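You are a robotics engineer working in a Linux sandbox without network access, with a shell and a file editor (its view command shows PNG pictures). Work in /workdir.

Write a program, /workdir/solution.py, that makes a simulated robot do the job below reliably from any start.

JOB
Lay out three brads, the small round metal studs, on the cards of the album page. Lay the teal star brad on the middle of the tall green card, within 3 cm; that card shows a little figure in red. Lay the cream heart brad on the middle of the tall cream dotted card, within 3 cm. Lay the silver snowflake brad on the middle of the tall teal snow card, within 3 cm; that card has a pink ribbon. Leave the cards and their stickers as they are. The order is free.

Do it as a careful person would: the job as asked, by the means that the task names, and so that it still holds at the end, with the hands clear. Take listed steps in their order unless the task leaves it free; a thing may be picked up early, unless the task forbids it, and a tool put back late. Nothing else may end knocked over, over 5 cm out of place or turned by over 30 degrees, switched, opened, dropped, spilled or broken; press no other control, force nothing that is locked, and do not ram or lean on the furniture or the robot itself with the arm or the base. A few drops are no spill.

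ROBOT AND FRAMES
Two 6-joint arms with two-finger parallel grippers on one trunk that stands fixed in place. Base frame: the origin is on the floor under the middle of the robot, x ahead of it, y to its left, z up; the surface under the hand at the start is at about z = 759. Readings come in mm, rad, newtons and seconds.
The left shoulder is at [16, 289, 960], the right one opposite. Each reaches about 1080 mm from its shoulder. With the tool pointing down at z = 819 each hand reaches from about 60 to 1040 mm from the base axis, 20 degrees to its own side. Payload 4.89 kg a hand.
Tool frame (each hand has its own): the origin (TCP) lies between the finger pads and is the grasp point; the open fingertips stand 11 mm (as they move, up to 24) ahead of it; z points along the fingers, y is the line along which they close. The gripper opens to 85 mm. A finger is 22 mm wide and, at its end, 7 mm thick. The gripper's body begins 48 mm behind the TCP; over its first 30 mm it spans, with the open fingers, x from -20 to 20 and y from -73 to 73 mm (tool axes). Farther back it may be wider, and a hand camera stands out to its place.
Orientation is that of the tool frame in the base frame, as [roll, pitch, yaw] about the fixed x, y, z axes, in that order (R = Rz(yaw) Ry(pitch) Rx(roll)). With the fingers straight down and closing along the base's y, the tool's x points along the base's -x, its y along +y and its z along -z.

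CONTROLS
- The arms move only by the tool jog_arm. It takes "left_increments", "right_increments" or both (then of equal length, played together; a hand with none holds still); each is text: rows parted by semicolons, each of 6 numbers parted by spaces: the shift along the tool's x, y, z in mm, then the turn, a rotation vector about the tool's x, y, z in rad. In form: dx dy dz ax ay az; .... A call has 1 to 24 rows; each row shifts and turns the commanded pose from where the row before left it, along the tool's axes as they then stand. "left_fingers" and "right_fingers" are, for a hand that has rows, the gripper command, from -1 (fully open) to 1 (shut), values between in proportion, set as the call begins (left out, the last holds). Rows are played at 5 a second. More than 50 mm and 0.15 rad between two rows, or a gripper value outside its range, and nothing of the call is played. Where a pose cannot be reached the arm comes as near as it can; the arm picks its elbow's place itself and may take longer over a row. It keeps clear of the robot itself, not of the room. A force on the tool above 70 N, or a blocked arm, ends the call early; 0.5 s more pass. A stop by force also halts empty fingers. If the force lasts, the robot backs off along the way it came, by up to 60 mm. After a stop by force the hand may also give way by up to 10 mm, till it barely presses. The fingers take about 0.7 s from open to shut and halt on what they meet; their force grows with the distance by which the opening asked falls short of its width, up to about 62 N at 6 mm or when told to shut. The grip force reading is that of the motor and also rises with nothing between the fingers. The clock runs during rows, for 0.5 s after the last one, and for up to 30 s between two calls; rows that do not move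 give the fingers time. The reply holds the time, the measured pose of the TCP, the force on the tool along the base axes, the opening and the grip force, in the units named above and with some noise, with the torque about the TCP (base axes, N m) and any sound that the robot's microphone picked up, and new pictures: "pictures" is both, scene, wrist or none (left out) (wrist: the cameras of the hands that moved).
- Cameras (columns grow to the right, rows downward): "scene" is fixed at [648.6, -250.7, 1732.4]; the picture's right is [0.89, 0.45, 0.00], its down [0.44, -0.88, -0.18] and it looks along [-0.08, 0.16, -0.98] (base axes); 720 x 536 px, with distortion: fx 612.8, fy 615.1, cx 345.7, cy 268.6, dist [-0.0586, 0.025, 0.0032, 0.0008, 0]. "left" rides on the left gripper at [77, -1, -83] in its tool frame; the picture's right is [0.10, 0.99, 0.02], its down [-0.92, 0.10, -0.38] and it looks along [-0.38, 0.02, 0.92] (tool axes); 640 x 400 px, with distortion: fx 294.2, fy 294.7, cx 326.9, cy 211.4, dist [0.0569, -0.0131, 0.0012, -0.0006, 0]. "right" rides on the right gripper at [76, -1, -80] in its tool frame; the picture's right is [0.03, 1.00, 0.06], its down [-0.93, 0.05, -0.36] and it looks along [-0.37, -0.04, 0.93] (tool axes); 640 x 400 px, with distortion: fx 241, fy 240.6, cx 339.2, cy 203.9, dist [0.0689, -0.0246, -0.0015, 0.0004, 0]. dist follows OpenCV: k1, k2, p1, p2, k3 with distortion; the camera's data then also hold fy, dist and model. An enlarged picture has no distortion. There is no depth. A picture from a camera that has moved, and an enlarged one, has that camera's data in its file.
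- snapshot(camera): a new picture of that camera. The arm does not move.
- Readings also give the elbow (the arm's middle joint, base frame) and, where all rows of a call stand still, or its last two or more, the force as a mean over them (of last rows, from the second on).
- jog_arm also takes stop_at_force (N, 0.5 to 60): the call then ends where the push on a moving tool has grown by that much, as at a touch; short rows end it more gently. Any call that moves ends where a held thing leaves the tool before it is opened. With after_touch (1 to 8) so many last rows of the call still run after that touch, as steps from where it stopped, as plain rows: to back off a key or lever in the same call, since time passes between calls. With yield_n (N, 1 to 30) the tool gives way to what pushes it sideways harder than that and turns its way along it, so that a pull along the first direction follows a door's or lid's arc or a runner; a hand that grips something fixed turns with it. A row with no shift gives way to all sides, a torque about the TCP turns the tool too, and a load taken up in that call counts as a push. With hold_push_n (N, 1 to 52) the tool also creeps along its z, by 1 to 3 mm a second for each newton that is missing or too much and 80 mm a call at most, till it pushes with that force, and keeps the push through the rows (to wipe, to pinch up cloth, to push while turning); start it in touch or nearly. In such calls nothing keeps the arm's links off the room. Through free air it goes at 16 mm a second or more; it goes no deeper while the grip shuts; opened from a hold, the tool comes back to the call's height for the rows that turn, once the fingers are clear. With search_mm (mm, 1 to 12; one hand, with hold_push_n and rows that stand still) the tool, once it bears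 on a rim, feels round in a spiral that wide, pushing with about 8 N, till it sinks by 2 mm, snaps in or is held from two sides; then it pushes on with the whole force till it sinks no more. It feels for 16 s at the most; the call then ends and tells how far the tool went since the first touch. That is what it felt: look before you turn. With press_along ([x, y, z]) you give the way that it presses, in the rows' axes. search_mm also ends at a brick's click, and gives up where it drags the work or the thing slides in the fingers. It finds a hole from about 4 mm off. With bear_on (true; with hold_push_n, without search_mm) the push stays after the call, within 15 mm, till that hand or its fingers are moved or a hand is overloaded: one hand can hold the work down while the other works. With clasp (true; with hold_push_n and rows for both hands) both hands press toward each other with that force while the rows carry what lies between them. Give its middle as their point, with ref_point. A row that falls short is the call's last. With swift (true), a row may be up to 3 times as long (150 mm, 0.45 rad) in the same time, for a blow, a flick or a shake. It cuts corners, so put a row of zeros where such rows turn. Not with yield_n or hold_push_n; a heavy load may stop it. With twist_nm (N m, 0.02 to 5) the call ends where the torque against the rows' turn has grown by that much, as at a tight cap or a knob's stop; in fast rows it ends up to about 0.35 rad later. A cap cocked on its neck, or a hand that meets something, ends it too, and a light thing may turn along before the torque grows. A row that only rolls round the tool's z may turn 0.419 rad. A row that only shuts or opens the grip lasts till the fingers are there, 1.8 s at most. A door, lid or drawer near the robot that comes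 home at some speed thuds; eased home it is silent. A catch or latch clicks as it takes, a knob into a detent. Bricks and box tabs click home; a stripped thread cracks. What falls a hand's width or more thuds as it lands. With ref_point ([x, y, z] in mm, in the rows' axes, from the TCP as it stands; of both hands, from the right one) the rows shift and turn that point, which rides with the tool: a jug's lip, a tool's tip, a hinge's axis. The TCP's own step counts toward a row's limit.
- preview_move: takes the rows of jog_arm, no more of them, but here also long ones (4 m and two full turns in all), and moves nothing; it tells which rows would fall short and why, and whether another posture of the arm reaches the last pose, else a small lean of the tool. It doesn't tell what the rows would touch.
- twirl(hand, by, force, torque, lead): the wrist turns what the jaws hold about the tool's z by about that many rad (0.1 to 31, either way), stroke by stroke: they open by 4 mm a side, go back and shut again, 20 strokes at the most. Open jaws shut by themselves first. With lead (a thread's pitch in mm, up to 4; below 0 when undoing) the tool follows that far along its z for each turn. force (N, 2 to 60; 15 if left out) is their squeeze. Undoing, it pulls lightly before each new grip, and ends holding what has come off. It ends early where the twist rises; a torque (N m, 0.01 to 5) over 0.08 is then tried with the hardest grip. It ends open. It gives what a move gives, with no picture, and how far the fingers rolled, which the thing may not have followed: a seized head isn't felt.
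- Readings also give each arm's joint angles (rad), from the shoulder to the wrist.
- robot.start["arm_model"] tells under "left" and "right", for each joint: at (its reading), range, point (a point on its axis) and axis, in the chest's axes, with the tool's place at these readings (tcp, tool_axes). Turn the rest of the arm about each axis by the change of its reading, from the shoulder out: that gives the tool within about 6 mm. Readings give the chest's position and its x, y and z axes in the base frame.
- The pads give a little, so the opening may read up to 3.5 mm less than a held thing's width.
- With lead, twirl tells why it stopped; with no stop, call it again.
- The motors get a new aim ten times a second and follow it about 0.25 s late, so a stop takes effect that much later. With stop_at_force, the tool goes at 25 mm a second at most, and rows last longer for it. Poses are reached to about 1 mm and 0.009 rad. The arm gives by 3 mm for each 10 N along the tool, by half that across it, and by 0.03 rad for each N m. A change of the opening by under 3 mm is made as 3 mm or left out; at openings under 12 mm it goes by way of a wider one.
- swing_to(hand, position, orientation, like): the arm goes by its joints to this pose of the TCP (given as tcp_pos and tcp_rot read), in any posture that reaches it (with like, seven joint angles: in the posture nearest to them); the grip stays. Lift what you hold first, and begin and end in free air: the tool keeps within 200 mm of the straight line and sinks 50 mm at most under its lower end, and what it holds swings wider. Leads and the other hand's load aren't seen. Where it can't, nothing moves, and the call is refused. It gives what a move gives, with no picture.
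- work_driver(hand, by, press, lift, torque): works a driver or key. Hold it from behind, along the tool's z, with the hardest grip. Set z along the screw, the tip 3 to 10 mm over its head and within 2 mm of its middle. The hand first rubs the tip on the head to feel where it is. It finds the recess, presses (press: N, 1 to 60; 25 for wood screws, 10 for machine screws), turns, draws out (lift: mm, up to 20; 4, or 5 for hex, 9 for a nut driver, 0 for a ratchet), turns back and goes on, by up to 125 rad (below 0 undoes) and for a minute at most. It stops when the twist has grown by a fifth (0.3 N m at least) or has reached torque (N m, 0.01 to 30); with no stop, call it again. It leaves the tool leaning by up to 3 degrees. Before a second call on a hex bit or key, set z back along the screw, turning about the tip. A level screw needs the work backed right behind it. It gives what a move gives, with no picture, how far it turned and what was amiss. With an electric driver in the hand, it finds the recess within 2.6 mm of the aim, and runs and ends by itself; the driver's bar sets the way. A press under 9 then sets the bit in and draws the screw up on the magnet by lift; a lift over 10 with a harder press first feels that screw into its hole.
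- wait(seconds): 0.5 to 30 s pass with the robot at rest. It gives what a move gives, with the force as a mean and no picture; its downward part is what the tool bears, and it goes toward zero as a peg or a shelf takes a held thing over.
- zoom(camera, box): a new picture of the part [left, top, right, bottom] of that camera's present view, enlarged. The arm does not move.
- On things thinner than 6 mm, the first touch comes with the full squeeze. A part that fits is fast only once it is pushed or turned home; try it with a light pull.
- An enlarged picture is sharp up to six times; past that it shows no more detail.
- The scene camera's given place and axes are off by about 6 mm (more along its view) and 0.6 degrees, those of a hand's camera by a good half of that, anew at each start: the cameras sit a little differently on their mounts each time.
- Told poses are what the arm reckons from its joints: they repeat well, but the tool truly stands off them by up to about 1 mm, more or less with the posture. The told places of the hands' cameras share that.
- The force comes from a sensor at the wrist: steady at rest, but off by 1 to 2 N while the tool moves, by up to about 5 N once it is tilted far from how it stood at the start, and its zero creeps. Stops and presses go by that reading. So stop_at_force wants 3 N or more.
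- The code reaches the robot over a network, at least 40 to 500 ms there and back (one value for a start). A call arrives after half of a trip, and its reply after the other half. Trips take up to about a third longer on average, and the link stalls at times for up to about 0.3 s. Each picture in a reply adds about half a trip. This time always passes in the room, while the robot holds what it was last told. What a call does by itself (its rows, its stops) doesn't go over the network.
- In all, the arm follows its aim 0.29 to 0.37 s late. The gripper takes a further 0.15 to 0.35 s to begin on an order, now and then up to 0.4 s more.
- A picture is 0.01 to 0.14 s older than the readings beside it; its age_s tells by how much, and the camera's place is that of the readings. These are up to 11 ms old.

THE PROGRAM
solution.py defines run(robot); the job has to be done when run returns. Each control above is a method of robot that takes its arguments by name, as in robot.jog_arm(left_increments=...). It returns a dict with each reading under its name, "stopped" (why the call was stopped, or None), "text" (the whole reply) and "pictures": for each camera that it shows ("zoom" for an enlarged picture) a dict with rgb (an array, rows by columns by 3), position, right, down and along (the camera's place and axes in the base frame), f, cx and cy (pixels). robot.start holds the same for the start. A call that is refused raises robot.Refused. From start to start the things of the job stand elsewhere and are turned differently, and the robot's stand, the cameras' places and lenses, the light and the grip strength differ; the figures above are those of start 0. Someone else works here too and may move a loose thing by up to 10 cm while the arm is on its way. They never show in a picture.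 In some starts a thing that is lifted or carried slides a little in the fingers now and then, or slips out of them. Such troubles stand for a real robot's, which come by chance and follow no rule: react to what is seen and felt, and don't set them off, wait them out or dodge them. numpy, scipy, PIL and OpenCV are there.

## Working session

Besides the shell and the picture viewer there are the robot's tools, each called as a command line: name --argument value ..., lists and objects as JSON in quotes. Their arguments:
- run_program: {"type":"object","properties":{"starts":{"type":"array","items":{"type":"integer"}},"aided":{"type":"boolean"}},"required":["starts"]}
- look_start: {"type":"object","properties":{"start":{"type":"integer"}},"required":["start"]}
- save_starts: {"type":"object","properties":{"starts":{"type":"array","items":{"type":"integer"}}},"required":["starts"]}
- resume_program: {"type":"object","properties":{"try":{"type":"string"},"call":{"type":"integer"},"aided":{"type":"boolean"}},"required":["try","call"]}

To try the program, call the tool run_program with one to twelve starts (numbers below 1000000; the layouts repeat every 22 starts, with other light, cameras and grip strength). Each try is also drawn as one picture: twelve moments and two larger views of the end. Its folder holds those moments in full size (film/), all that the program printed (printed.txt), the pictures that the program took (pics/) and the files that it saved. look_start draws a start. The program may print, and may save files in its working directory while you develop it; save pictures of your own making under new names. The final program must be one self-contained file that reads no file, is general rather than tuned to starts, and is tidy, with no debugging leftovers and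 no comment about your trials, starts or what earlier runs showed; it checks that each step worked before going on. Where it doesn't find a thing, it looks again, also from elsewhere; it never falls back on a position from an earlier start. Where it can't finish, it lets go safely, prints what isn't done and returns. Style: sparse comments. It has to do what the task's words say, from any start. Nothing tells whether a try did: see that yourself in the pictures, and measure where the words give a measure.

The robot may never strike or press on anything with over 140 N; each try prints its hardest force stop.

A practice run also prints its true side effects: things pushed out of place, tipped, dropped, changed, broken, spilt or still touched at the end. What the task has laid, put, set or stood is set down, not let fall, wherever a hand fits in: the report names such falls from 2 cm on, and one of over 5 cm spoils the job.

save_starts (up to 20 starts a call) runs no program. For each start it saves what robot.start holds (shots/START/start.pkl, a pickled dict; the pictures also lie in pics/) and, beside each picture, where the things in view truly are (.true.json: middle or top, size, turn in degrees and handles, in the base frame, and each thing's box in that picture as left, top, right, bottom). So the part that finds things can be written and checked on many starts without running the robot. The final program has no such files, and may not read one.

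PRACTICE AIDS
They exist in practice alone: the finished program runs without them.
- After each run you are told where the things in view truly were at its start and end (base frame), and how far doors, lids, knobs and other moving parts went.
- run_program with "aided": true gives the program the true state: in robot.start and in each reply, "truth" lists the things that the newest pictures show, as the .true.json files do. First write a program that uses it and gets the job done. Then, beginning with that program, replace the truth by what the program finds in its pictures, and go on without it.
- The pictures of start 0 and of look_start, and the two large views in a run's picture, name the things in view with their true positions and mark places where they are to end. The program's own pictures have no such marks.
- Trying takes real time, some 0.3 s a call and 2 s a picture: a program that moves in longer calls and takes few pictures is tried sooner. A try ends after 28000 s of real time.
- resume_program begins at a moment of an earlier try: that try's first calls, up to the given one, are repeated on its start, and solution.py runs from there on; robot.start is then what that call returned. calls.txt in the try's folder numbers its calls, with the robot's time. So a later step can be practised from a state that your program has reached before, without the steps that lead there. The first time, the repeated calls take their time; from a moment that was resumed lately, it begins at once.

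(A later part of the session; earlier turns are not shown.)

run_program --starts '[4,5,6,10,17,21,19,7]' --aided true

```text
start 4: the program ran to its end; ended at 209 s after 94 calls; force stops 0; side effects: none; picture: runs/008_start4/film.png
truly, at the start (base frame, mm): teal star brad middle [601.0, -85.0, 775.0], turned -74.0 degrees; green mouse card middle [759.0, 155.0, 772.0], turned -86.0 degrees; cream heart brad middle [623.0, -128.0, 775.0], turned -15.0 degrees; cream dotted card middle [914.0, 173.0, 772.0], turned -86.0 degrees; silver snowflake brad middle [633.0, 6.0, 775.0], turned -98.0 degrees; teal snow card middle [936.0, -34.0, 772.0], turned -86.0 degrees; white paint cap middle [656.0, -293.0, 852.0], turned -118.0 degrees; green paint bottle middle [656.0, -293.0, 812.0], turned -118.0 degrees; dark grey cap middle [840.0, -198.0, 854.0], turned -86.0 degrees; circle punch lever middle [703.0, -380.0, 830.0], turned to -15.0 degrees (shut -15.0, open 1.0); small frosted pot middle [742.0, 317.0, 785.0], turned -86.0 degrees; zigzag border cutout middle [757.0, -171.0, 772.0], turned -86.0 degrees; circle punch ram middle [703.0, -381.0, 807.0], slid to -13.6 (shut -14.0, open 2.0); inner red case latch middle [587.0, 460.0, 795.0], turned to -0.0 degrees (shut 0.0, open 80.0); frosted snowflake middle [718.0, -129.0, 772.0], turned -86.0 degrees; tiny holly cutout middle [746.0, 373.0, 770.0], turned -86.0 degrees
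truly, at the end (base frame, mm): teal star brad middle [762.0, 155.0, 775.0], turned -44.0 degrees; green mouse card middle [759.0, 155.0, 772.0], turned -86.0 degrees; cream heart brad middle [912.0, 173.0, 775.0], turned 0.0 degrees; cream dotted card middle [914.0, 173.0, 772.0], turned -86.0 degrees; silver snowflake brad middle [927.0, -33.0, 775.0], turned -149.0 degrees; teal snow card middle [935.0, -34.0, 772.0], turned -86.0 degrees; white paint cap middle [656.0, -293.0, 852.0], turned -118.0 degrees; inner red case latch middle [587.0, 460.0, 795.0], turned to -0.0 degrees (shut 0.0, open 80.0); green paint bottle middle [656.0, -293.0, 812.0], turned -118.0 degrees; masking tape roll middle [647.0, 256.0, 782.0], turned -86.0 degrees; circle punch lever middle [703.0, -380.0, 830.0], turned to -15.0 degrees (shut -15.0, open 1.0)
truly, parts that move: circle punch lever turns from -15 (shut) to 1 (open) degrees: -15 at the start, -15 to -15 on the way, -15 at the end; circle punch ram slides from -14 (shut) to 2 (open) mm: -13.6 at the start, -13.6 to -13.6 on the way, -13.6 at the end; inner red case latch turns from 0 (shut) to 80 (open) degrees: -0 at the start, -0 to -0 on the way, -0 at the end; cream heart brad short prong turns from 0 (shut) to 90 (open) degrees: 90 at the start, 90 to 90.2 on the way, 90.2 at the end; cream heart brad long prong turns from 0 (shut) to 90 (open) degrees: 90 at the start, 90 to 91 on the way, 91 at the end; teal star brad long prong turns from 0 (shut) to 90 (open) degrees: 90 at the start, 90 to 90.2 on the way, 90.2 at the end; teal star brad short prong turns from 0 (shut) to 90 (open) degrees: 90 at the start, 90 to 90.4 on the way, 90.4 at the end; silver snowflake brad short prong turns from 0 (shut) to 90 (open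) degrees: 90 at the start, 90 to 90 on the way, 90 at the end
All three brads lie on their cards.

start 5: the program ran to its end; ended at 216 s after 118 calls; force stops 0; side effects: none; picture: runs/008_start5/film.png
truly, at the start (base frame, mm): teal star brad middle [589.0, -79.0, 769.0], turned 78.0 degrees; green mouse card middle [703.0, 14.0, 767.0], turned -95.0 degrees; cream heart brad middle [534.0, -251.0, 769.0], turned -141.0 degrees; cream dotted card middle [860.0, 8.0, 767.0], turned -95.0 degrees; silver snowflake brad middle [563.0, -31.0, 769.0], turned 15.0 degrees; teal snow card middle [848.0, -200.0, 767.0], turned -95.0 degrees; white paint cap middle [606.0, -430.0, 846.0], turned -90.0 degrees; green paint bottle middle [606.0, -430.0, 806.0], turned -90.0 degrees; dark grey cap middle [729.0, -347.0, 848.0], turned -95.0 degrees; zigzag border cutout middle [651.0, -307.0, 767.0], turned -95.0 degrees; grey paint bottle middle [729.0, -347.0, 808.0], turned -95.0 degrees; frosted snowflake middle [619.0, -260.0, 766.0], turned -95.0 degrees; red tip cap middle [701.0, -173.0, 889.0], turned -95.0 degrees; white paper label middle [694.0, -334.0, 766.0], turned -95.0 degrees; large backing scrap middle [677.0, -284.0, 766.0], turned -95.0 degrees; blue bell cutout middle [682.0, -289.0, 767.0], turned -95.0 degrees
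truly, at the end (base frame, mm): teal star brad middle [704.0, 7.0, 770.0], turned 3.0 degrees; green mouse card middle [703.0, 14.0, 767.0], turned -95.0 degrees; cream heart brad middle [858.0, 2.0, 770.0], turned -176.0 degrees; cream dotted card middle [860.0, 8.0, 767.0], turned -95.0 degrees; silver snowflake brad middle [563.0, -31.0, 769.0], turned 15.0 degrees; teal snow card middle [848.0, -200.0, 767.0], turned -95.0 degrees; white paint cap middle [606.0, -430.0, 846.0], turned -90.0 degrees; inner red case latch middle [600.0, 351.0, 787.0], turned to -0.0 degrees (shut 0.0, open 80.0); green paint bottle middle [606.0, -430.0, 806.0], turned -90.0 degrees; circle punch lever middle [527.0, -588.0, 824.0], turned to -15.0 degrees (shut -15.0, open 1.0); frosted snowflake middle [619.0, -260.0, 766.0], turned -95.0 degrees; circle punch ram middle [527.0, -589.0, 802.0], slid to -13.6 (shut -14.0, open 2.0); yellow circle punch middle [527.0, -587.0, 790.0], turned 13.0 degrees; zigzag border cutout middle [651.0, -307.0, 767.0], turned -95.0 degrees; yellow square cutout middle [646.0, -250.0, 767.0], turned -95.0 degrees; masking tape roll middle [608.0, 132.0, 776.0], turned -95.0 degrees
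truly, parts that move: inner red case latch turns from 0 (shut) to 80 (open) degrees: -0 at the start, -0 to -0 on the way, -0 at the end; circle punch lever turns from -15 (shut) to 1 (open) degrees: -15 at the start, -15 to -15 on the way, -15 at the end; teal star brad long prong turns from 0 (shut) to 90 (open) degrees: 90 at the start, 90 to 90.3 on the way, 90.3 at the end; silver snowflake brad short prong turns from 0 (shut) to 90 (open) degrees: 90 at the start, 90 to 90 on the way, 90 at the end; silver snowflake brad long prong turns from 0 (shut) to 90 (open) degrees: 90 at the start, 90 to 90 on the way, 90 at the end; teal star brad short prong turns from 0 (shut) to 90 (open) degrees: 90 at the start, 90 to 90.2 on the way, 90.2 at the end; cream heart brad long prong turns from 0 (shut) to 90 (open) degrees: 90 at the start, 90 to 90 on the way, 90 at the end; cream heart brad short prong turns from 0 (shut) to 90 (open) degrees: 90 at the start, 90 to 90.9 on the way, 90.9 at the end
silver snowflake brad: the silver snowflake brad is not where it was
silver snowflake brad: the silver snowflake brad is not where it was
silver snowflake brad: the silver snowflake brad is not where it was
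Not done: the silver snowflake brad was not seen lying on the middle of the teal snow card.

start 6: the program ran to its end; ended at 231 s after 123 calls; force stops 0; side effects: none; picture: runs/008_start6/film.png
truly, at the start (base frame, mm): teal star brad middle [599.0, -209.0, 773.0], turned 67.0 degrees; green mouse card middle [742.0, 32.0, 771.0], turned -92.0 degrees; cream heart brad middle [617.0, -104.0, 773.0], turned -51.0 degrees; cream dotted card middle [898.0, 34.0, 771.0], turned -92.0 degrees; silver snowflake brad middle [615.0, -162.0, 773.0], turned -9.0 degrees; teal snow card middle [898.0, -175.0, 771.0], turned -92.0 degrees; white paint cap middle [681.0, -417.0, 850.0], turned -111.0 degrees; dark grey cap middle [786.0, -327.0, 852.0], turned -92.0 degrees; green paint bottle middle [681.0, -417.0, 811.0], turned -111.0 degrees; red tip cap middle [749.0, -155.0, 893.0], turned -92.0 degrees; grey paint bottle middle [786.0, -327.0, 813.0], turned -92.0 degrees; zigzag border cutout middle [706.0, -292.0, 771.0], turned -92.0 degrees; frosted snowflake middle [672.0, -246.0, 770.0], turned -92.0 degrees; white paper label middle [750.0, -316.0, 771.0], turned -92.0 degrees; large backing scrap middle [730.0, -268.0, 770.0], turned -92.0 degrees; blue bell cutout middle [736.0, -272.0, 771.0], turned -92.0 degrees
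truly, at the end (base frame, mm): teal star brad middle [740.0, 34.0, 774.0], turned 32.0 degrees; green mouse card middle [742.0, 32.0, 771.0], turned -92.0 degrees; cream heart brad middle [894.0, 33.0, 774.0], turned -7.0 degrees; cream dotted card middle [898.0, 34.0, 771.0], turned -92.0 degrees; silver snowflake brad middle [657.0, -147.0, 773.0], turned -37.0 degrees; teal snow card middle [898.0, -175.0, 771.0], turned -92.0 degrees; inner red case latch middle [623.0, 364.0, 791.0], turned to -0.0 degrees (shut 0.0, open 80.0); white paint cap middle [681.0, -417.0, 850.0], turned -111.0 degrees; circle punch lever middle [625.0, -554.0, 828.0], turned to -15.0 degrees (shut -15.0, open 1.0); green paint bottle middle [681.0, -417.0, 811.0], turned -111.0 degrees; frosted snowflake middle [672.0, -246.0, 770.0], turned -92.0 degrees; circle punch ram middle [625.0, -555.0, 806.0], slid to -13.6 (shut -14.0, open 2.0)
truly, parts that move: inner red case latch turns from 0 (shut) to 80 (open) degrees: -0 at the start, -0 to -0 on the way, -0 at the end; circle punch lever turns from -15 (shut) to 1 (open) degrees: -15 at the start, -15 to -15 on the way, -15 at the end; circle punch ram slides from -14 (shut) to 2 (open) mm: -13.6 at the start, -13.6 to -13.6 on the way, -13.6 at the end; teal star brad long prong turns from 0 (shut) to 90 (open) degrees: 90 at the start, 90 to 90.2 on the way, 90.2 at the end; silver snowflake brad long prong turns from 0 (shut) to 90 (open) degrees: 90 at the start, 90 to 90 on the way, 90 at the end; cream heart brad short prong turns from 0 (shut) to 90 (open) degrees: 90 at the start, 90 to 94.3 on the way, 94.3 at the end; cream heart brad long prong turns from 0 (shut) to 90 (open) degrees: 90 at the start, 90 to 90 on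 the way, 90 at the end; teal star brad short prong turns from 0 (shut) to 90 (open) degrees: 90 at the start, 90 to 91 on the way, 91 at the end
silver snowflake brad: the silver snowflake brad is not where it was
silver snowflake brad: stopped in row 5 (right hand): the held thing left the tool; the commanded pose is now the measured one
silver snowflake brad: the silver snowflake brad is not where it was
Not done: the silver snowflake brad was not seen lying on the middle of the teal snow card.

start 10: the program ran to its end; ended at 281 s after 165 calls; force stops 0; side effects: none; picture: runs/008_start10/film.png
truly, at the start (base frame, mm): teal star brad middle [649.0, -4.0, 755.0], turned 72.0 degrees; green mouse card middle [725.0, 142.0, 753.0], turned -83.0 degrees; cream heart brad middle [606.0, 21.0, 755.0], turned 150.0 degrees; cream dotted card middle [879.0, 168.0, 753.0], turned -83.0 degrees; silver snowflake brad middle [598.0, -140.0, 755.0], turned -24.0 degrees; teal snow card middle [912.0, -37.0, 753.0], turned -83.0 degrees; small frosted pot middle [700.0, 302.0, 765.0], turned -83.0 degrees; tiny holly cutout middle [708.0, 272.0, 753.0], turned -83.0 degrees; white backing sliver middle [729.0, 259.0, 753.0], turned -83.0 degrees; white backing sliver middle [715.0, 246.0, 753.0], turned -83.0 degrees; white backing sliver middle [755.0, 261.0, 753.0], turned -83.0 degrees; white backing sliver middle [765.0, 260.0, 753.0], turned -83.0 degrees; gingham paper scrap middle [738.0, 330.0, 753.0], turned -83.0 degrees; scalloped sticker middle [774.0, 183.0, 754.0], turned -83.0 degrees; tiny holly cutout middle [700.0, 359.0, 751.0], turned -83.0 degrees; masking tape roll middle [608.0, 237.0, 762.0], turned -83.0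 degrees
truly, at the end (base frame, mm): teal star brad middle [720.0, 143.0, 756.0], turned 17.0 degrees; green mouse card middle [726.0, 141.0, 753.0], turned -83.0 degrees; cream heart brad middle [872.0, 169.0, 756.0], turned 178.0 degrees; cream dotted card middle [880.0, 168.0, 753.0], turned -83.0 degrees; silver snowflake brad middle [906.0, -39.0, 756.0], turned 7.0 degrees; teal snow card middle [913.0, -38.0, 754.0], turned -83.0 degrees; inner red case latch middle [547.0, 445.0, 775.0], turned to -0.0 degrees (shut 0.0, open 80.0); white paint cap middle [644.0, -335.0, 833.0], turned -55.0 degrees; masking tape roll middle [608.0, 237.0, 762.0], turned -83.0 degrees; green paint bottle middle [644.0, -335.0, 793.0], turned -55.0 degrees; circle punch lever middle [690.0, -395.0, 811.0], turned to -15.0 degrees (shut -15.0, open 1.0); circle punch ram middle [689.0, -396.0, 788.0], slid to -13.6 (shut -14.0, open 2.0); white foam dot middle [603.0, 107.0, 753.0], turned -83.0 degrees
truly, parts that move: circle punch lever turns from -15 (shut) to 1 (open) degrees: -15 at the start, -15 to -15 on the way, -15 at the end; circle punch ram slides from -14 (shut) to 2 (open) mm: -13.6 at the start, -13.6 to -13.6 on the way, -13.6 at the end; inner red case latch turns from 0 (shut) to 80 (open) degrees: -0 at the start, -0 to -0 on the way, -0 at the end; cream heart brad long prong turns from 0 (shut) to 90 (open) degrees: 90 at the start, 90 to 90 on the way, 90 at the end; cream heart brad short prong turns from 0 (shut) to 90 (open) degrees: 90 at the start, 90 to 90 on the way, 90 at the end; teal star brad long prong turns from 0 (shut) to 90 (open) degrees: 90 at the start, 90 to 90.1 on the way, 90.1 at the end; teal star brad short prong turns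 from 0 (shut) to 90 (open) degrees: 90 at the start, 90 to 90.4 on the way, 90.4 at the end; silver snowflake brad long prong turns from 0 (shut) to 90 (open) degrees: 90 at the start, 90 to 90.2 on the way, 90.2 at the end
teal star brad: the teal star brad has moved
cream heart brad: stopped in row 15 (left hand): the held thing left the tool; the commanded pose is now the measured one
silver snowflake brad: stopped in row 3 (right hand): the held thing left the tool; the commanded pose is now the measured one
silver snowflake brad: the silver snowflake brad does not lie still
silver snowflake brad: the silver snowflake brad has moved
Not done: the silver snowflake brad was not seen lying on the middle of the teal snow card.

start 17: the program ran to its end; ended at 278 s after 133 calls; force stops 0; side effects: none; picture: runs/008_start17/film.png
truly, at the start (base frame, mm): teal star brad middle [535.0, -146.0, 757.0], turned -44.0 degrees; green mouse card middle [672.0, 135.0, 755.0], turned -91.0 degrees; cream heart brad middle [506.0, 2.0, 757.0], turned 105.0 degrees; cream dotted card middle [828.0, 141.0, 755.0], turned -91.0 degrees; silver snowflake brad middle [563.0, -100.0, 757.0], turned -56.0 degrees; teal snow card middle [832.0, -67.0, 755.0], turned -91.0 degrees; white paint cap middle [561.0, -302.0, 834.0], turned -64.0 degrees; dark grey cap middle [724.0, -223.0, 836.0], turned -91.0 degrees; green paint bottle middle [561.0, -302.0, 795.0], turned -64.0 degrees; grey paint bottle middle [724.0, -223.0, 797.0], turned -91.0 degrees; zigzag border cutout middle [643.0, -189.0, 755.0], turned -91.0 degrees; red tip cap middle [684.0, -52.0, 877.0], turned -91.0 degrees; frosted snowflake middle [608.0, -144.0, 754.0], turned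 -91.0 degrees; white paper label middle [688.0, -213.0, 754.0], turned -91.0 degrees; large backing scrap middle [667.0, -165.0, 754.0], turned -91.0 degrees; blue bell cutout middle [673.0, -168.0, 755.0], turned -91.0 degrees
truly, at the end (base frame, mm): teal star brad middle [673.0, 134.0, 758.0], turned 1.0 degrees; green mouse card middle [672.0, 135.0, 755.0], turned -91.0 degrees; cream heart brad middle [826.0, 138.0, 758.0], turned -180.0 degrees; cream dotted card middle [828.0, 141.0, 755.0], turned -91.0 degrees; silver snowflake brad middle [834.0, -69.0, 758.0], turned -62.0 degrees; teal snow card middle [833.0, -67.0, 755.0], turned -91.0 degrees; white paint cap middle [561.0, -302.0, 834.0], turned -64.0 degrees; green paint bottle middle [561.0, -302.0, 795.0], turned -64.0 degrees; circle punch lever middle [570.0, -448.0, 812.0], turned to -15.0 degrees (shut -15.0, open 1.0); circle punch ram middle [569.0, -448.0, 790.0], slid to -13.6 (shut -14.0, open 2.0); inner red case latch middle [541.0, 463.0, 775.0], turned to -0.0 degrees (shut 0.0, open 80.0); masking tape roll middle [568.0, 245.0, 764.0], turned -91.0 degrees; yellow circle punch middle [570.0, -447.0, 778.0], turned -41.0 degrees; white foam dot middle [545.0, 118.0, 755.0], turned -91.0 degrees; tiny holly cutout middle [631.0, 357.0, 752.0], turned -54.0 degrees; frosted snowflake middle [608.0, -144.0, 754.0], turned -91.0 degrees
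truly, parts that move: circle punch lever turns from -15 (shut) to 1 (open) degrees: -15 at the start, -15 to -15 on the way, -15 at the end; inner red case latch turns from 0 (shut) to 80 (open) degrees: -0 at the start, -0 to -0 on the way, -0 at the end; circle punch ram slides from -14 (shut) to 2 (open) mm: -13.6 at the start, -13.6 to -13.6 on the way, -13.6 at the end; teal star brad short prong turns from 0 (shut) to 90 (open) degrees: 90 at the start, 90 to 90.4 on the way, 90.4 at the end; cream heart brad short prong turns from 0 (shut) to 90 (open) degrees: 90 at the start, 90 to 91.4 on the way, 91.4 at the end; cream heart brad long prong turns from 0 (shut) to 90 (open) degrees: 90 at the start, 90 to 90 on the way, 90 at the end; silver snowflake brad long prong turns from 0 (shut) to 90 (open) degrees: 90 at the start, 89.2 to 90 on the way, 89.3 at the end; teal star brad long prong turns from 0 (shut) to 90 (open) degrees: 90 at the start, 90 to 91.4 on the way, 91.4 at the end
cream heart brad: stopped in row 6 (left hand): the held thing left the tool; the commanded pose is now the measured one
cream heart brad: the cream heart brad has moved
All three brads lie on their cards.

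start 21: the program ran to its end; ended at 229 s after 121 calls; force stops 0; side effects: none; picture: runs/008_start21/film.png
truly, at the start (base frame, mm): teal star brad middle [661.0, -186.0, 773.0], turned -91.0 degrees; green mouse card middle [728.0, 143.0, 771.0], turned -84.0 degrees; cream heart brad middle [560.0, 47.0, 773.0], turned 22.0 degrees; cream dotted card middle [883.0, 168.0, 771.0], turned -84.0 degrees; silver snowflake brad middle [596.0, -200.0, 773.0], turned -136.0 degrees; teal snow card middle [913.0, -38.0, 771.0], turned -84.0 degrees; white paint cap middle [653.0, -310.0, 850.0], turned -72.0 degrees; green paint bottle middle [653.0, -310.0, 811.0], turned -72.0 degrees; circle punch lever middle [703.0, -443.0, 828.0], turned to -15.0 degrees (shut -15.0, open 1.0); dark grey cap middle [825.0, -206.0, 852.0], turned -84.0 degrees; masking tape roll middle [612.0, 240.0, 780.0], turned -84.0 degrees; eraser middle [755.0, -328.0, 774.0], turned 11.0 degrees; small frosted pot middle [705.0, 304.0, 783.0], turned -84.0 degrees; circle punch ram middle [704.0, -444.0, 806.0], slid to -13.6 (shut -14.0, open 2.0); tiny holly cutout middle [648.0, 354.0, 769.0], turned -36.0 degrees; yellow circle punch middle [702.0, -442.0, 795.0], turned 37.0 degrees
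truly, at the end (base frame, mm): teal star brad middle [732.0, 142.0, 774.0], turned -177.0 degrees; green mouse card middle [728.0, 143.0, 771.0], turned -84.0 degrees; cream heart brad middle [882.0, 165.0, 774.0], turned 8.0 degrees; cream dotted card middle [883.0, 168.0, 771.0], turned -84.0 degrees; silver snowflake brad middle [596.0, -200.0, 773.0], turned -136.0 degrees; teal snow card middle [913.0, -38.0, 771.0], turned -84.0 degrees; inner red case latch middle [557.0, 451.0, 792.0], turned to -0.0 degrees (shut 0.0, open 80.0); white paint cap middle [653.0, -310.0, 850.0], turned -72.0 degrees; masking tape roll middle [612.0, 240.0, 780.0], turned -84.0 degrees; green paint bottle middle [653.0, -310.0, 811.0], turned -72.0 degrees; tiny holly cutout middle [648.0, 354.0, 769.0], turned -36.0 degrees; white foam dot middle [605.0, 110.0, 771.0], turned -84.0 degrees
truly, parts that move: circle punch lever turns from -15 (shut) to 1 (open) degrees: -15 at the start, -15 to -15 on the way, -15 at the end; circle punch ram slides from -14 (shut) to 2 (open) mm: -13.6 at the start, -13.6 to -13.6 on the way, -13.6 at the end; inner red case latch turns from 0 (shut) to 80 (open) degrees: -0 at the start, -0 to -0 on the way, -0 at the end; cream heart brad long prong turns from 0 (shut) to 90 (open) degrees: 90 at the start, 90 to 90 on the way, 90 at the end; silver snowflake brad short prong turns from 0 (shut) to 90 (open) degrees: 90 at the start, 90 to 90 on the way, 90 at the end; teal star brad short prong turns from 0 (shut) to 90 (open) degrees: 90 at the start, 90 to 90.1 on the way, 90.1 at the end; teal star brad long prong turns from 0 (shut) to 90 (open) degrees: 90 at the start, 90 to 90.2 on the way, 90.2 at the end; silver snowflake brad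 long prong turns from 0 (shut) to 90 (open) degrees: 90 at the start, 90 to 90 on the way, 90 at the end
silver snowflake brad: the silver snowflake brad has moved
silver snowflake brad: the silver snowflake brad has moved
silver snowflake brad: the silver snowflake brad has moved
Not done: the silver snowflake brad was not seen lying on the middle of the teal snow card.

start 19: the program ran to its end; ended at 216 s after 123 calls; force stops 0; side effects: none; picture: runs/008_start19/film.png
truly, at the start (base frame, mm): teal star brad middle [571.0, -156.0, 758.0], turned -53.0 degrees; green mouse card middle [743.0, 87.0, 756.0], turned -92.0 degrees; cream heart brad middle [621.0, -165.0, 758.0], turned 110.0 degrees; cream dotted card middle [899.0, 91.0, 756.0], turned -92.0 degrees; silver snowflake brad middle [599.0, -233.0, 758.0], turned 119.0 degrees; teal snow card middle [901.0, -117.0, 756.0], turned -92.0 degrees; white paint cap middle [624.0, -361.0, 836.0], turned -108.0 degrees; white foam dot middle [616.0, 71.0, 756.0], turned -92.0 degrees; green paint bottle middle [624.0, -361.0, 796.0], turned -108.0 degrees; circle punch lever middle [581.0, -431.0, 813.0], turned to -15.0 degrees (shut -15.0, open 1.0); masking tape roll middle [640.0, 199.0, 765.0], turned -92.0 degrees; dark grey cap middle [791.0, -272.0, 838.0], turned -92.0 degrees; yellow circle punch middle [581.0, -430.0, 780.0], turned 44.0 degrees; zigzag border cutout middle [710.0, -237.0, 756.0], turned -92.0 degrees; frosted snowflake middle [676.0, -192.0, 756.0], turned -92.0 degrees; gold christmas card middle [706.0, -14.0, 756.0], turned -92.0 degrees
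truly, at the end (base frame, mm): teal star brad middle [746.0, 88.0, 759.0], turned -17.0 degrees; green mouse card middle [743.0, 87.0, 756.0], turned -92.0 degrees; cream heart brad middle [900.0, 91.0, 759.0], turned 174.0 degrees; cream dotted card middle [899.0, 91.0, 756.0], turned -92.0 degrees; silver snowflake brad middle [599.0, -233.0, 758.0], turned 119.0 degrees; teal snow card middle [901.0, -117.0, 756.0], turned -92.0 degrees; circle punch lever middle [581.0, -431.0, 813.0], turned to -15.0 degrees (shut -15.0, open 1.0); white paint cap middle [624.0, -361.0, 836.0], turned -108.0 degrees; circle punch ram middle [582.0, -432.0, 791.0], slid to -13.6 (shut -14.0, open 2.0); yellow circle punch middle [581.0, -430.0, 780.0], turned 44.0 degrees; green paint bottle middle [624.0, -361.0, 796.0], turned -108.0 degrees; inner red case latch middle [624.0, 420.0, 776.0], turned to -0.0 degrees (shut 0.0, open 80.0); masking tape roll middle [640.0, 199.0, 765.0], turned -92.0 degrees
truly, parts that move: circle punch lever turns from -15 (shut) to 1 (open) degrees: -15 at the start, -15 to -15 on the way, -15 at the end; inner red case latch turns from 0 (shut) to 80 (open) degrees: -0 at the start, -0 to -0 on the way, -0 at the end; cream heart brad long prong turns from 0 (shut) to 90 (open) degrees: 90 at the start, 90 to 90.1 on the way, 90.1 at the end; teal star brad short prong turns from 0 (shut) to 90 (open) degrees: 90 at the start, 90 to 90.4 on the way, 90.4 at the end; teal star brad long prong turns from 0 (shut) to 90 (open) degrees: 90 at the start, 90 to 90.6 on the way, 90.6 at the end; cream heart brad short prong turns from 0 (shut) to 90 (open) degrees: 90 at the start, 90 to 90.5 on the way, 90.5 at the end; circle punch ram slides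 from -14 (shut) to 2 (open) mm: -13.6 at the start, -13.6 to -13.6 on the way, -13.6 at the end
silver snowflake brad: the silver snowflake brad does not lie still
silver snowflake brad: the silver snowflake brad has moved
silver snowflake brad: the silver snowflake brad does not lie still
Not done: the silver snowflake brad was not seen lying on the middle of the teal snow card.

start 7: the program ran to its end; ended at 186 s after 93 calls; force stops 0; side effects: none; picture: runs/008_start7/film.png
truly, at the start (base frame, mm): teal star brad middle [487.0, 16.0, 770.0], turned -24.0 degrees; green mouse card middle [669.0, 115.0, 768.0], turned -90.0 degrees; cream heart brad middle [554.0, 27.0, 770.0], turned -116.0 degrees; cream dotted card middle [825.0, 122.0, 768.0], turned -90.0 degrees; silver snowflake brad middle [534.0, -42.0, 770.0], turned -65.0 degrees; teal snow card middle [831.0, -86.0, 768.0], turned -90.0 degrees; dark grey cap middle [725.0, -242.0, 849.0], turned -90.0 degrees; white paint cap middle [543.0, -324.0, 847.0], turned -65.0 degrees; grey paint bottle middle [725.0, -242.0, 810.0], turned -90.0 degrees; red tip cap middle [683.0, -71.0, 890.0], turned -90.0 degrees; zigzag border cutout middle [643.0, -209.0, 768.0], turned -90.0 degrees; white paper label middle [689.0, -232.0, 768.0], turned -90.0 degrees; blue bell cutout middle [673.0, -188.0, 768.0], turned -90.0 degrees; large backing scrap middle [667.0, -184.0, 767.0], turned -90.0 degrees; grey snowflake cutout middle [693.0, -203.0, 767.0], turned -90.0 degrees; pink ticket cutout middle [704.0, -218.0, 767.0], turned -90.0 degrees
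truly, at the end (base frame, mm): teal star brad middle [680.0, 115.0, 771.0], turned -11.0 degrees; green mouse card middle [669.0, 115.0, 768.0], turned -90.0 degrees; cream heart brad middle [835.0, 124.0, 771.0], turned -176.0 degrees; cream dotted card middle [826.0, 122.0, 768.0], turned -90.0 degrees; silver snowflake brad middle [837.0, -90.0, 771.0], turned 1.0 degrees; teal snow card middle [831.0, -86.0, 768.0], turned -90.0 degrees; white paint cap middle [543.0, -324.0, 847.0], turned -65.0 degrees; green paint bottle middle [543.0, -324.0, 808.0], turned -65.0 degrees; inner red case latch middle [525.0, 436.0, 790.0], turned to -0.0 degrees (shut 0.0, open 80.0); circle punch lever middle [601.0, -427.0, 825.0], turned to -15.0 degrees (shut -15.0, open 1.0); masking tape roll middle [565.0, 225.0, 777.0], turned -90.0 degrees; circle punch ram middle [601.0, -428.0, 803.0], slid to -13.6 (shut -14.0, open 2.0); yellow circle punch middle [601.0, -426.0, 792.0], turned -2.0 degrees; white foam dot middle [543.0, 97.0, 768.0], turned -90.0 degrees; frosted snowflake middle [608.0, -165.0, 767.0], turned -90.0 degrees; zigzag border cutout middle [643.0, -209.0, 768.0], turned -90.0 degrees
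truly, parts that move: inner red case latch turns from 0 (shut) to 80 (open) degrees: -0 at the start, -0 to -0 on the way, -0 at the end; circle punch lever turns from -15 (shut) to 1 (open) degrees: -15 at the start, -15 to -15 on the way, -15 at the end; silver snowflake brad long prong turns from 0 (shut) to 90 (open) degrees: 90 at the start, 90 to 90.5 on the way, 90.5 at the end; silver snowflake brad short prong turns from 0 (shut) to 90 (open) degrees: 90 at the start, 90 to 90.2 on the way, 90.2 at the end; cream heart brad long prong turns from 0 (shut) to 90 (open) degrees: 90 at the start, 90 to 90.1 on the way, 90.1 at the end; cream heart brad short prong turns from 0 (shut) to 90 (open) degrees: 90 at the start, 90 to 91.5 on the way, 91.5 at the end; teal star brad long prong turns from 0 (shut) to 90 (open) degrees: 90 at the start, 90 to 91 on the way, 91 at the end; teal star brad short prong turns from 0 (shut) to 90 (open) degrees: 90 at the start, 90 to 90.4 on the way, 90.4 at the end
All three brads lie on their cards.
```

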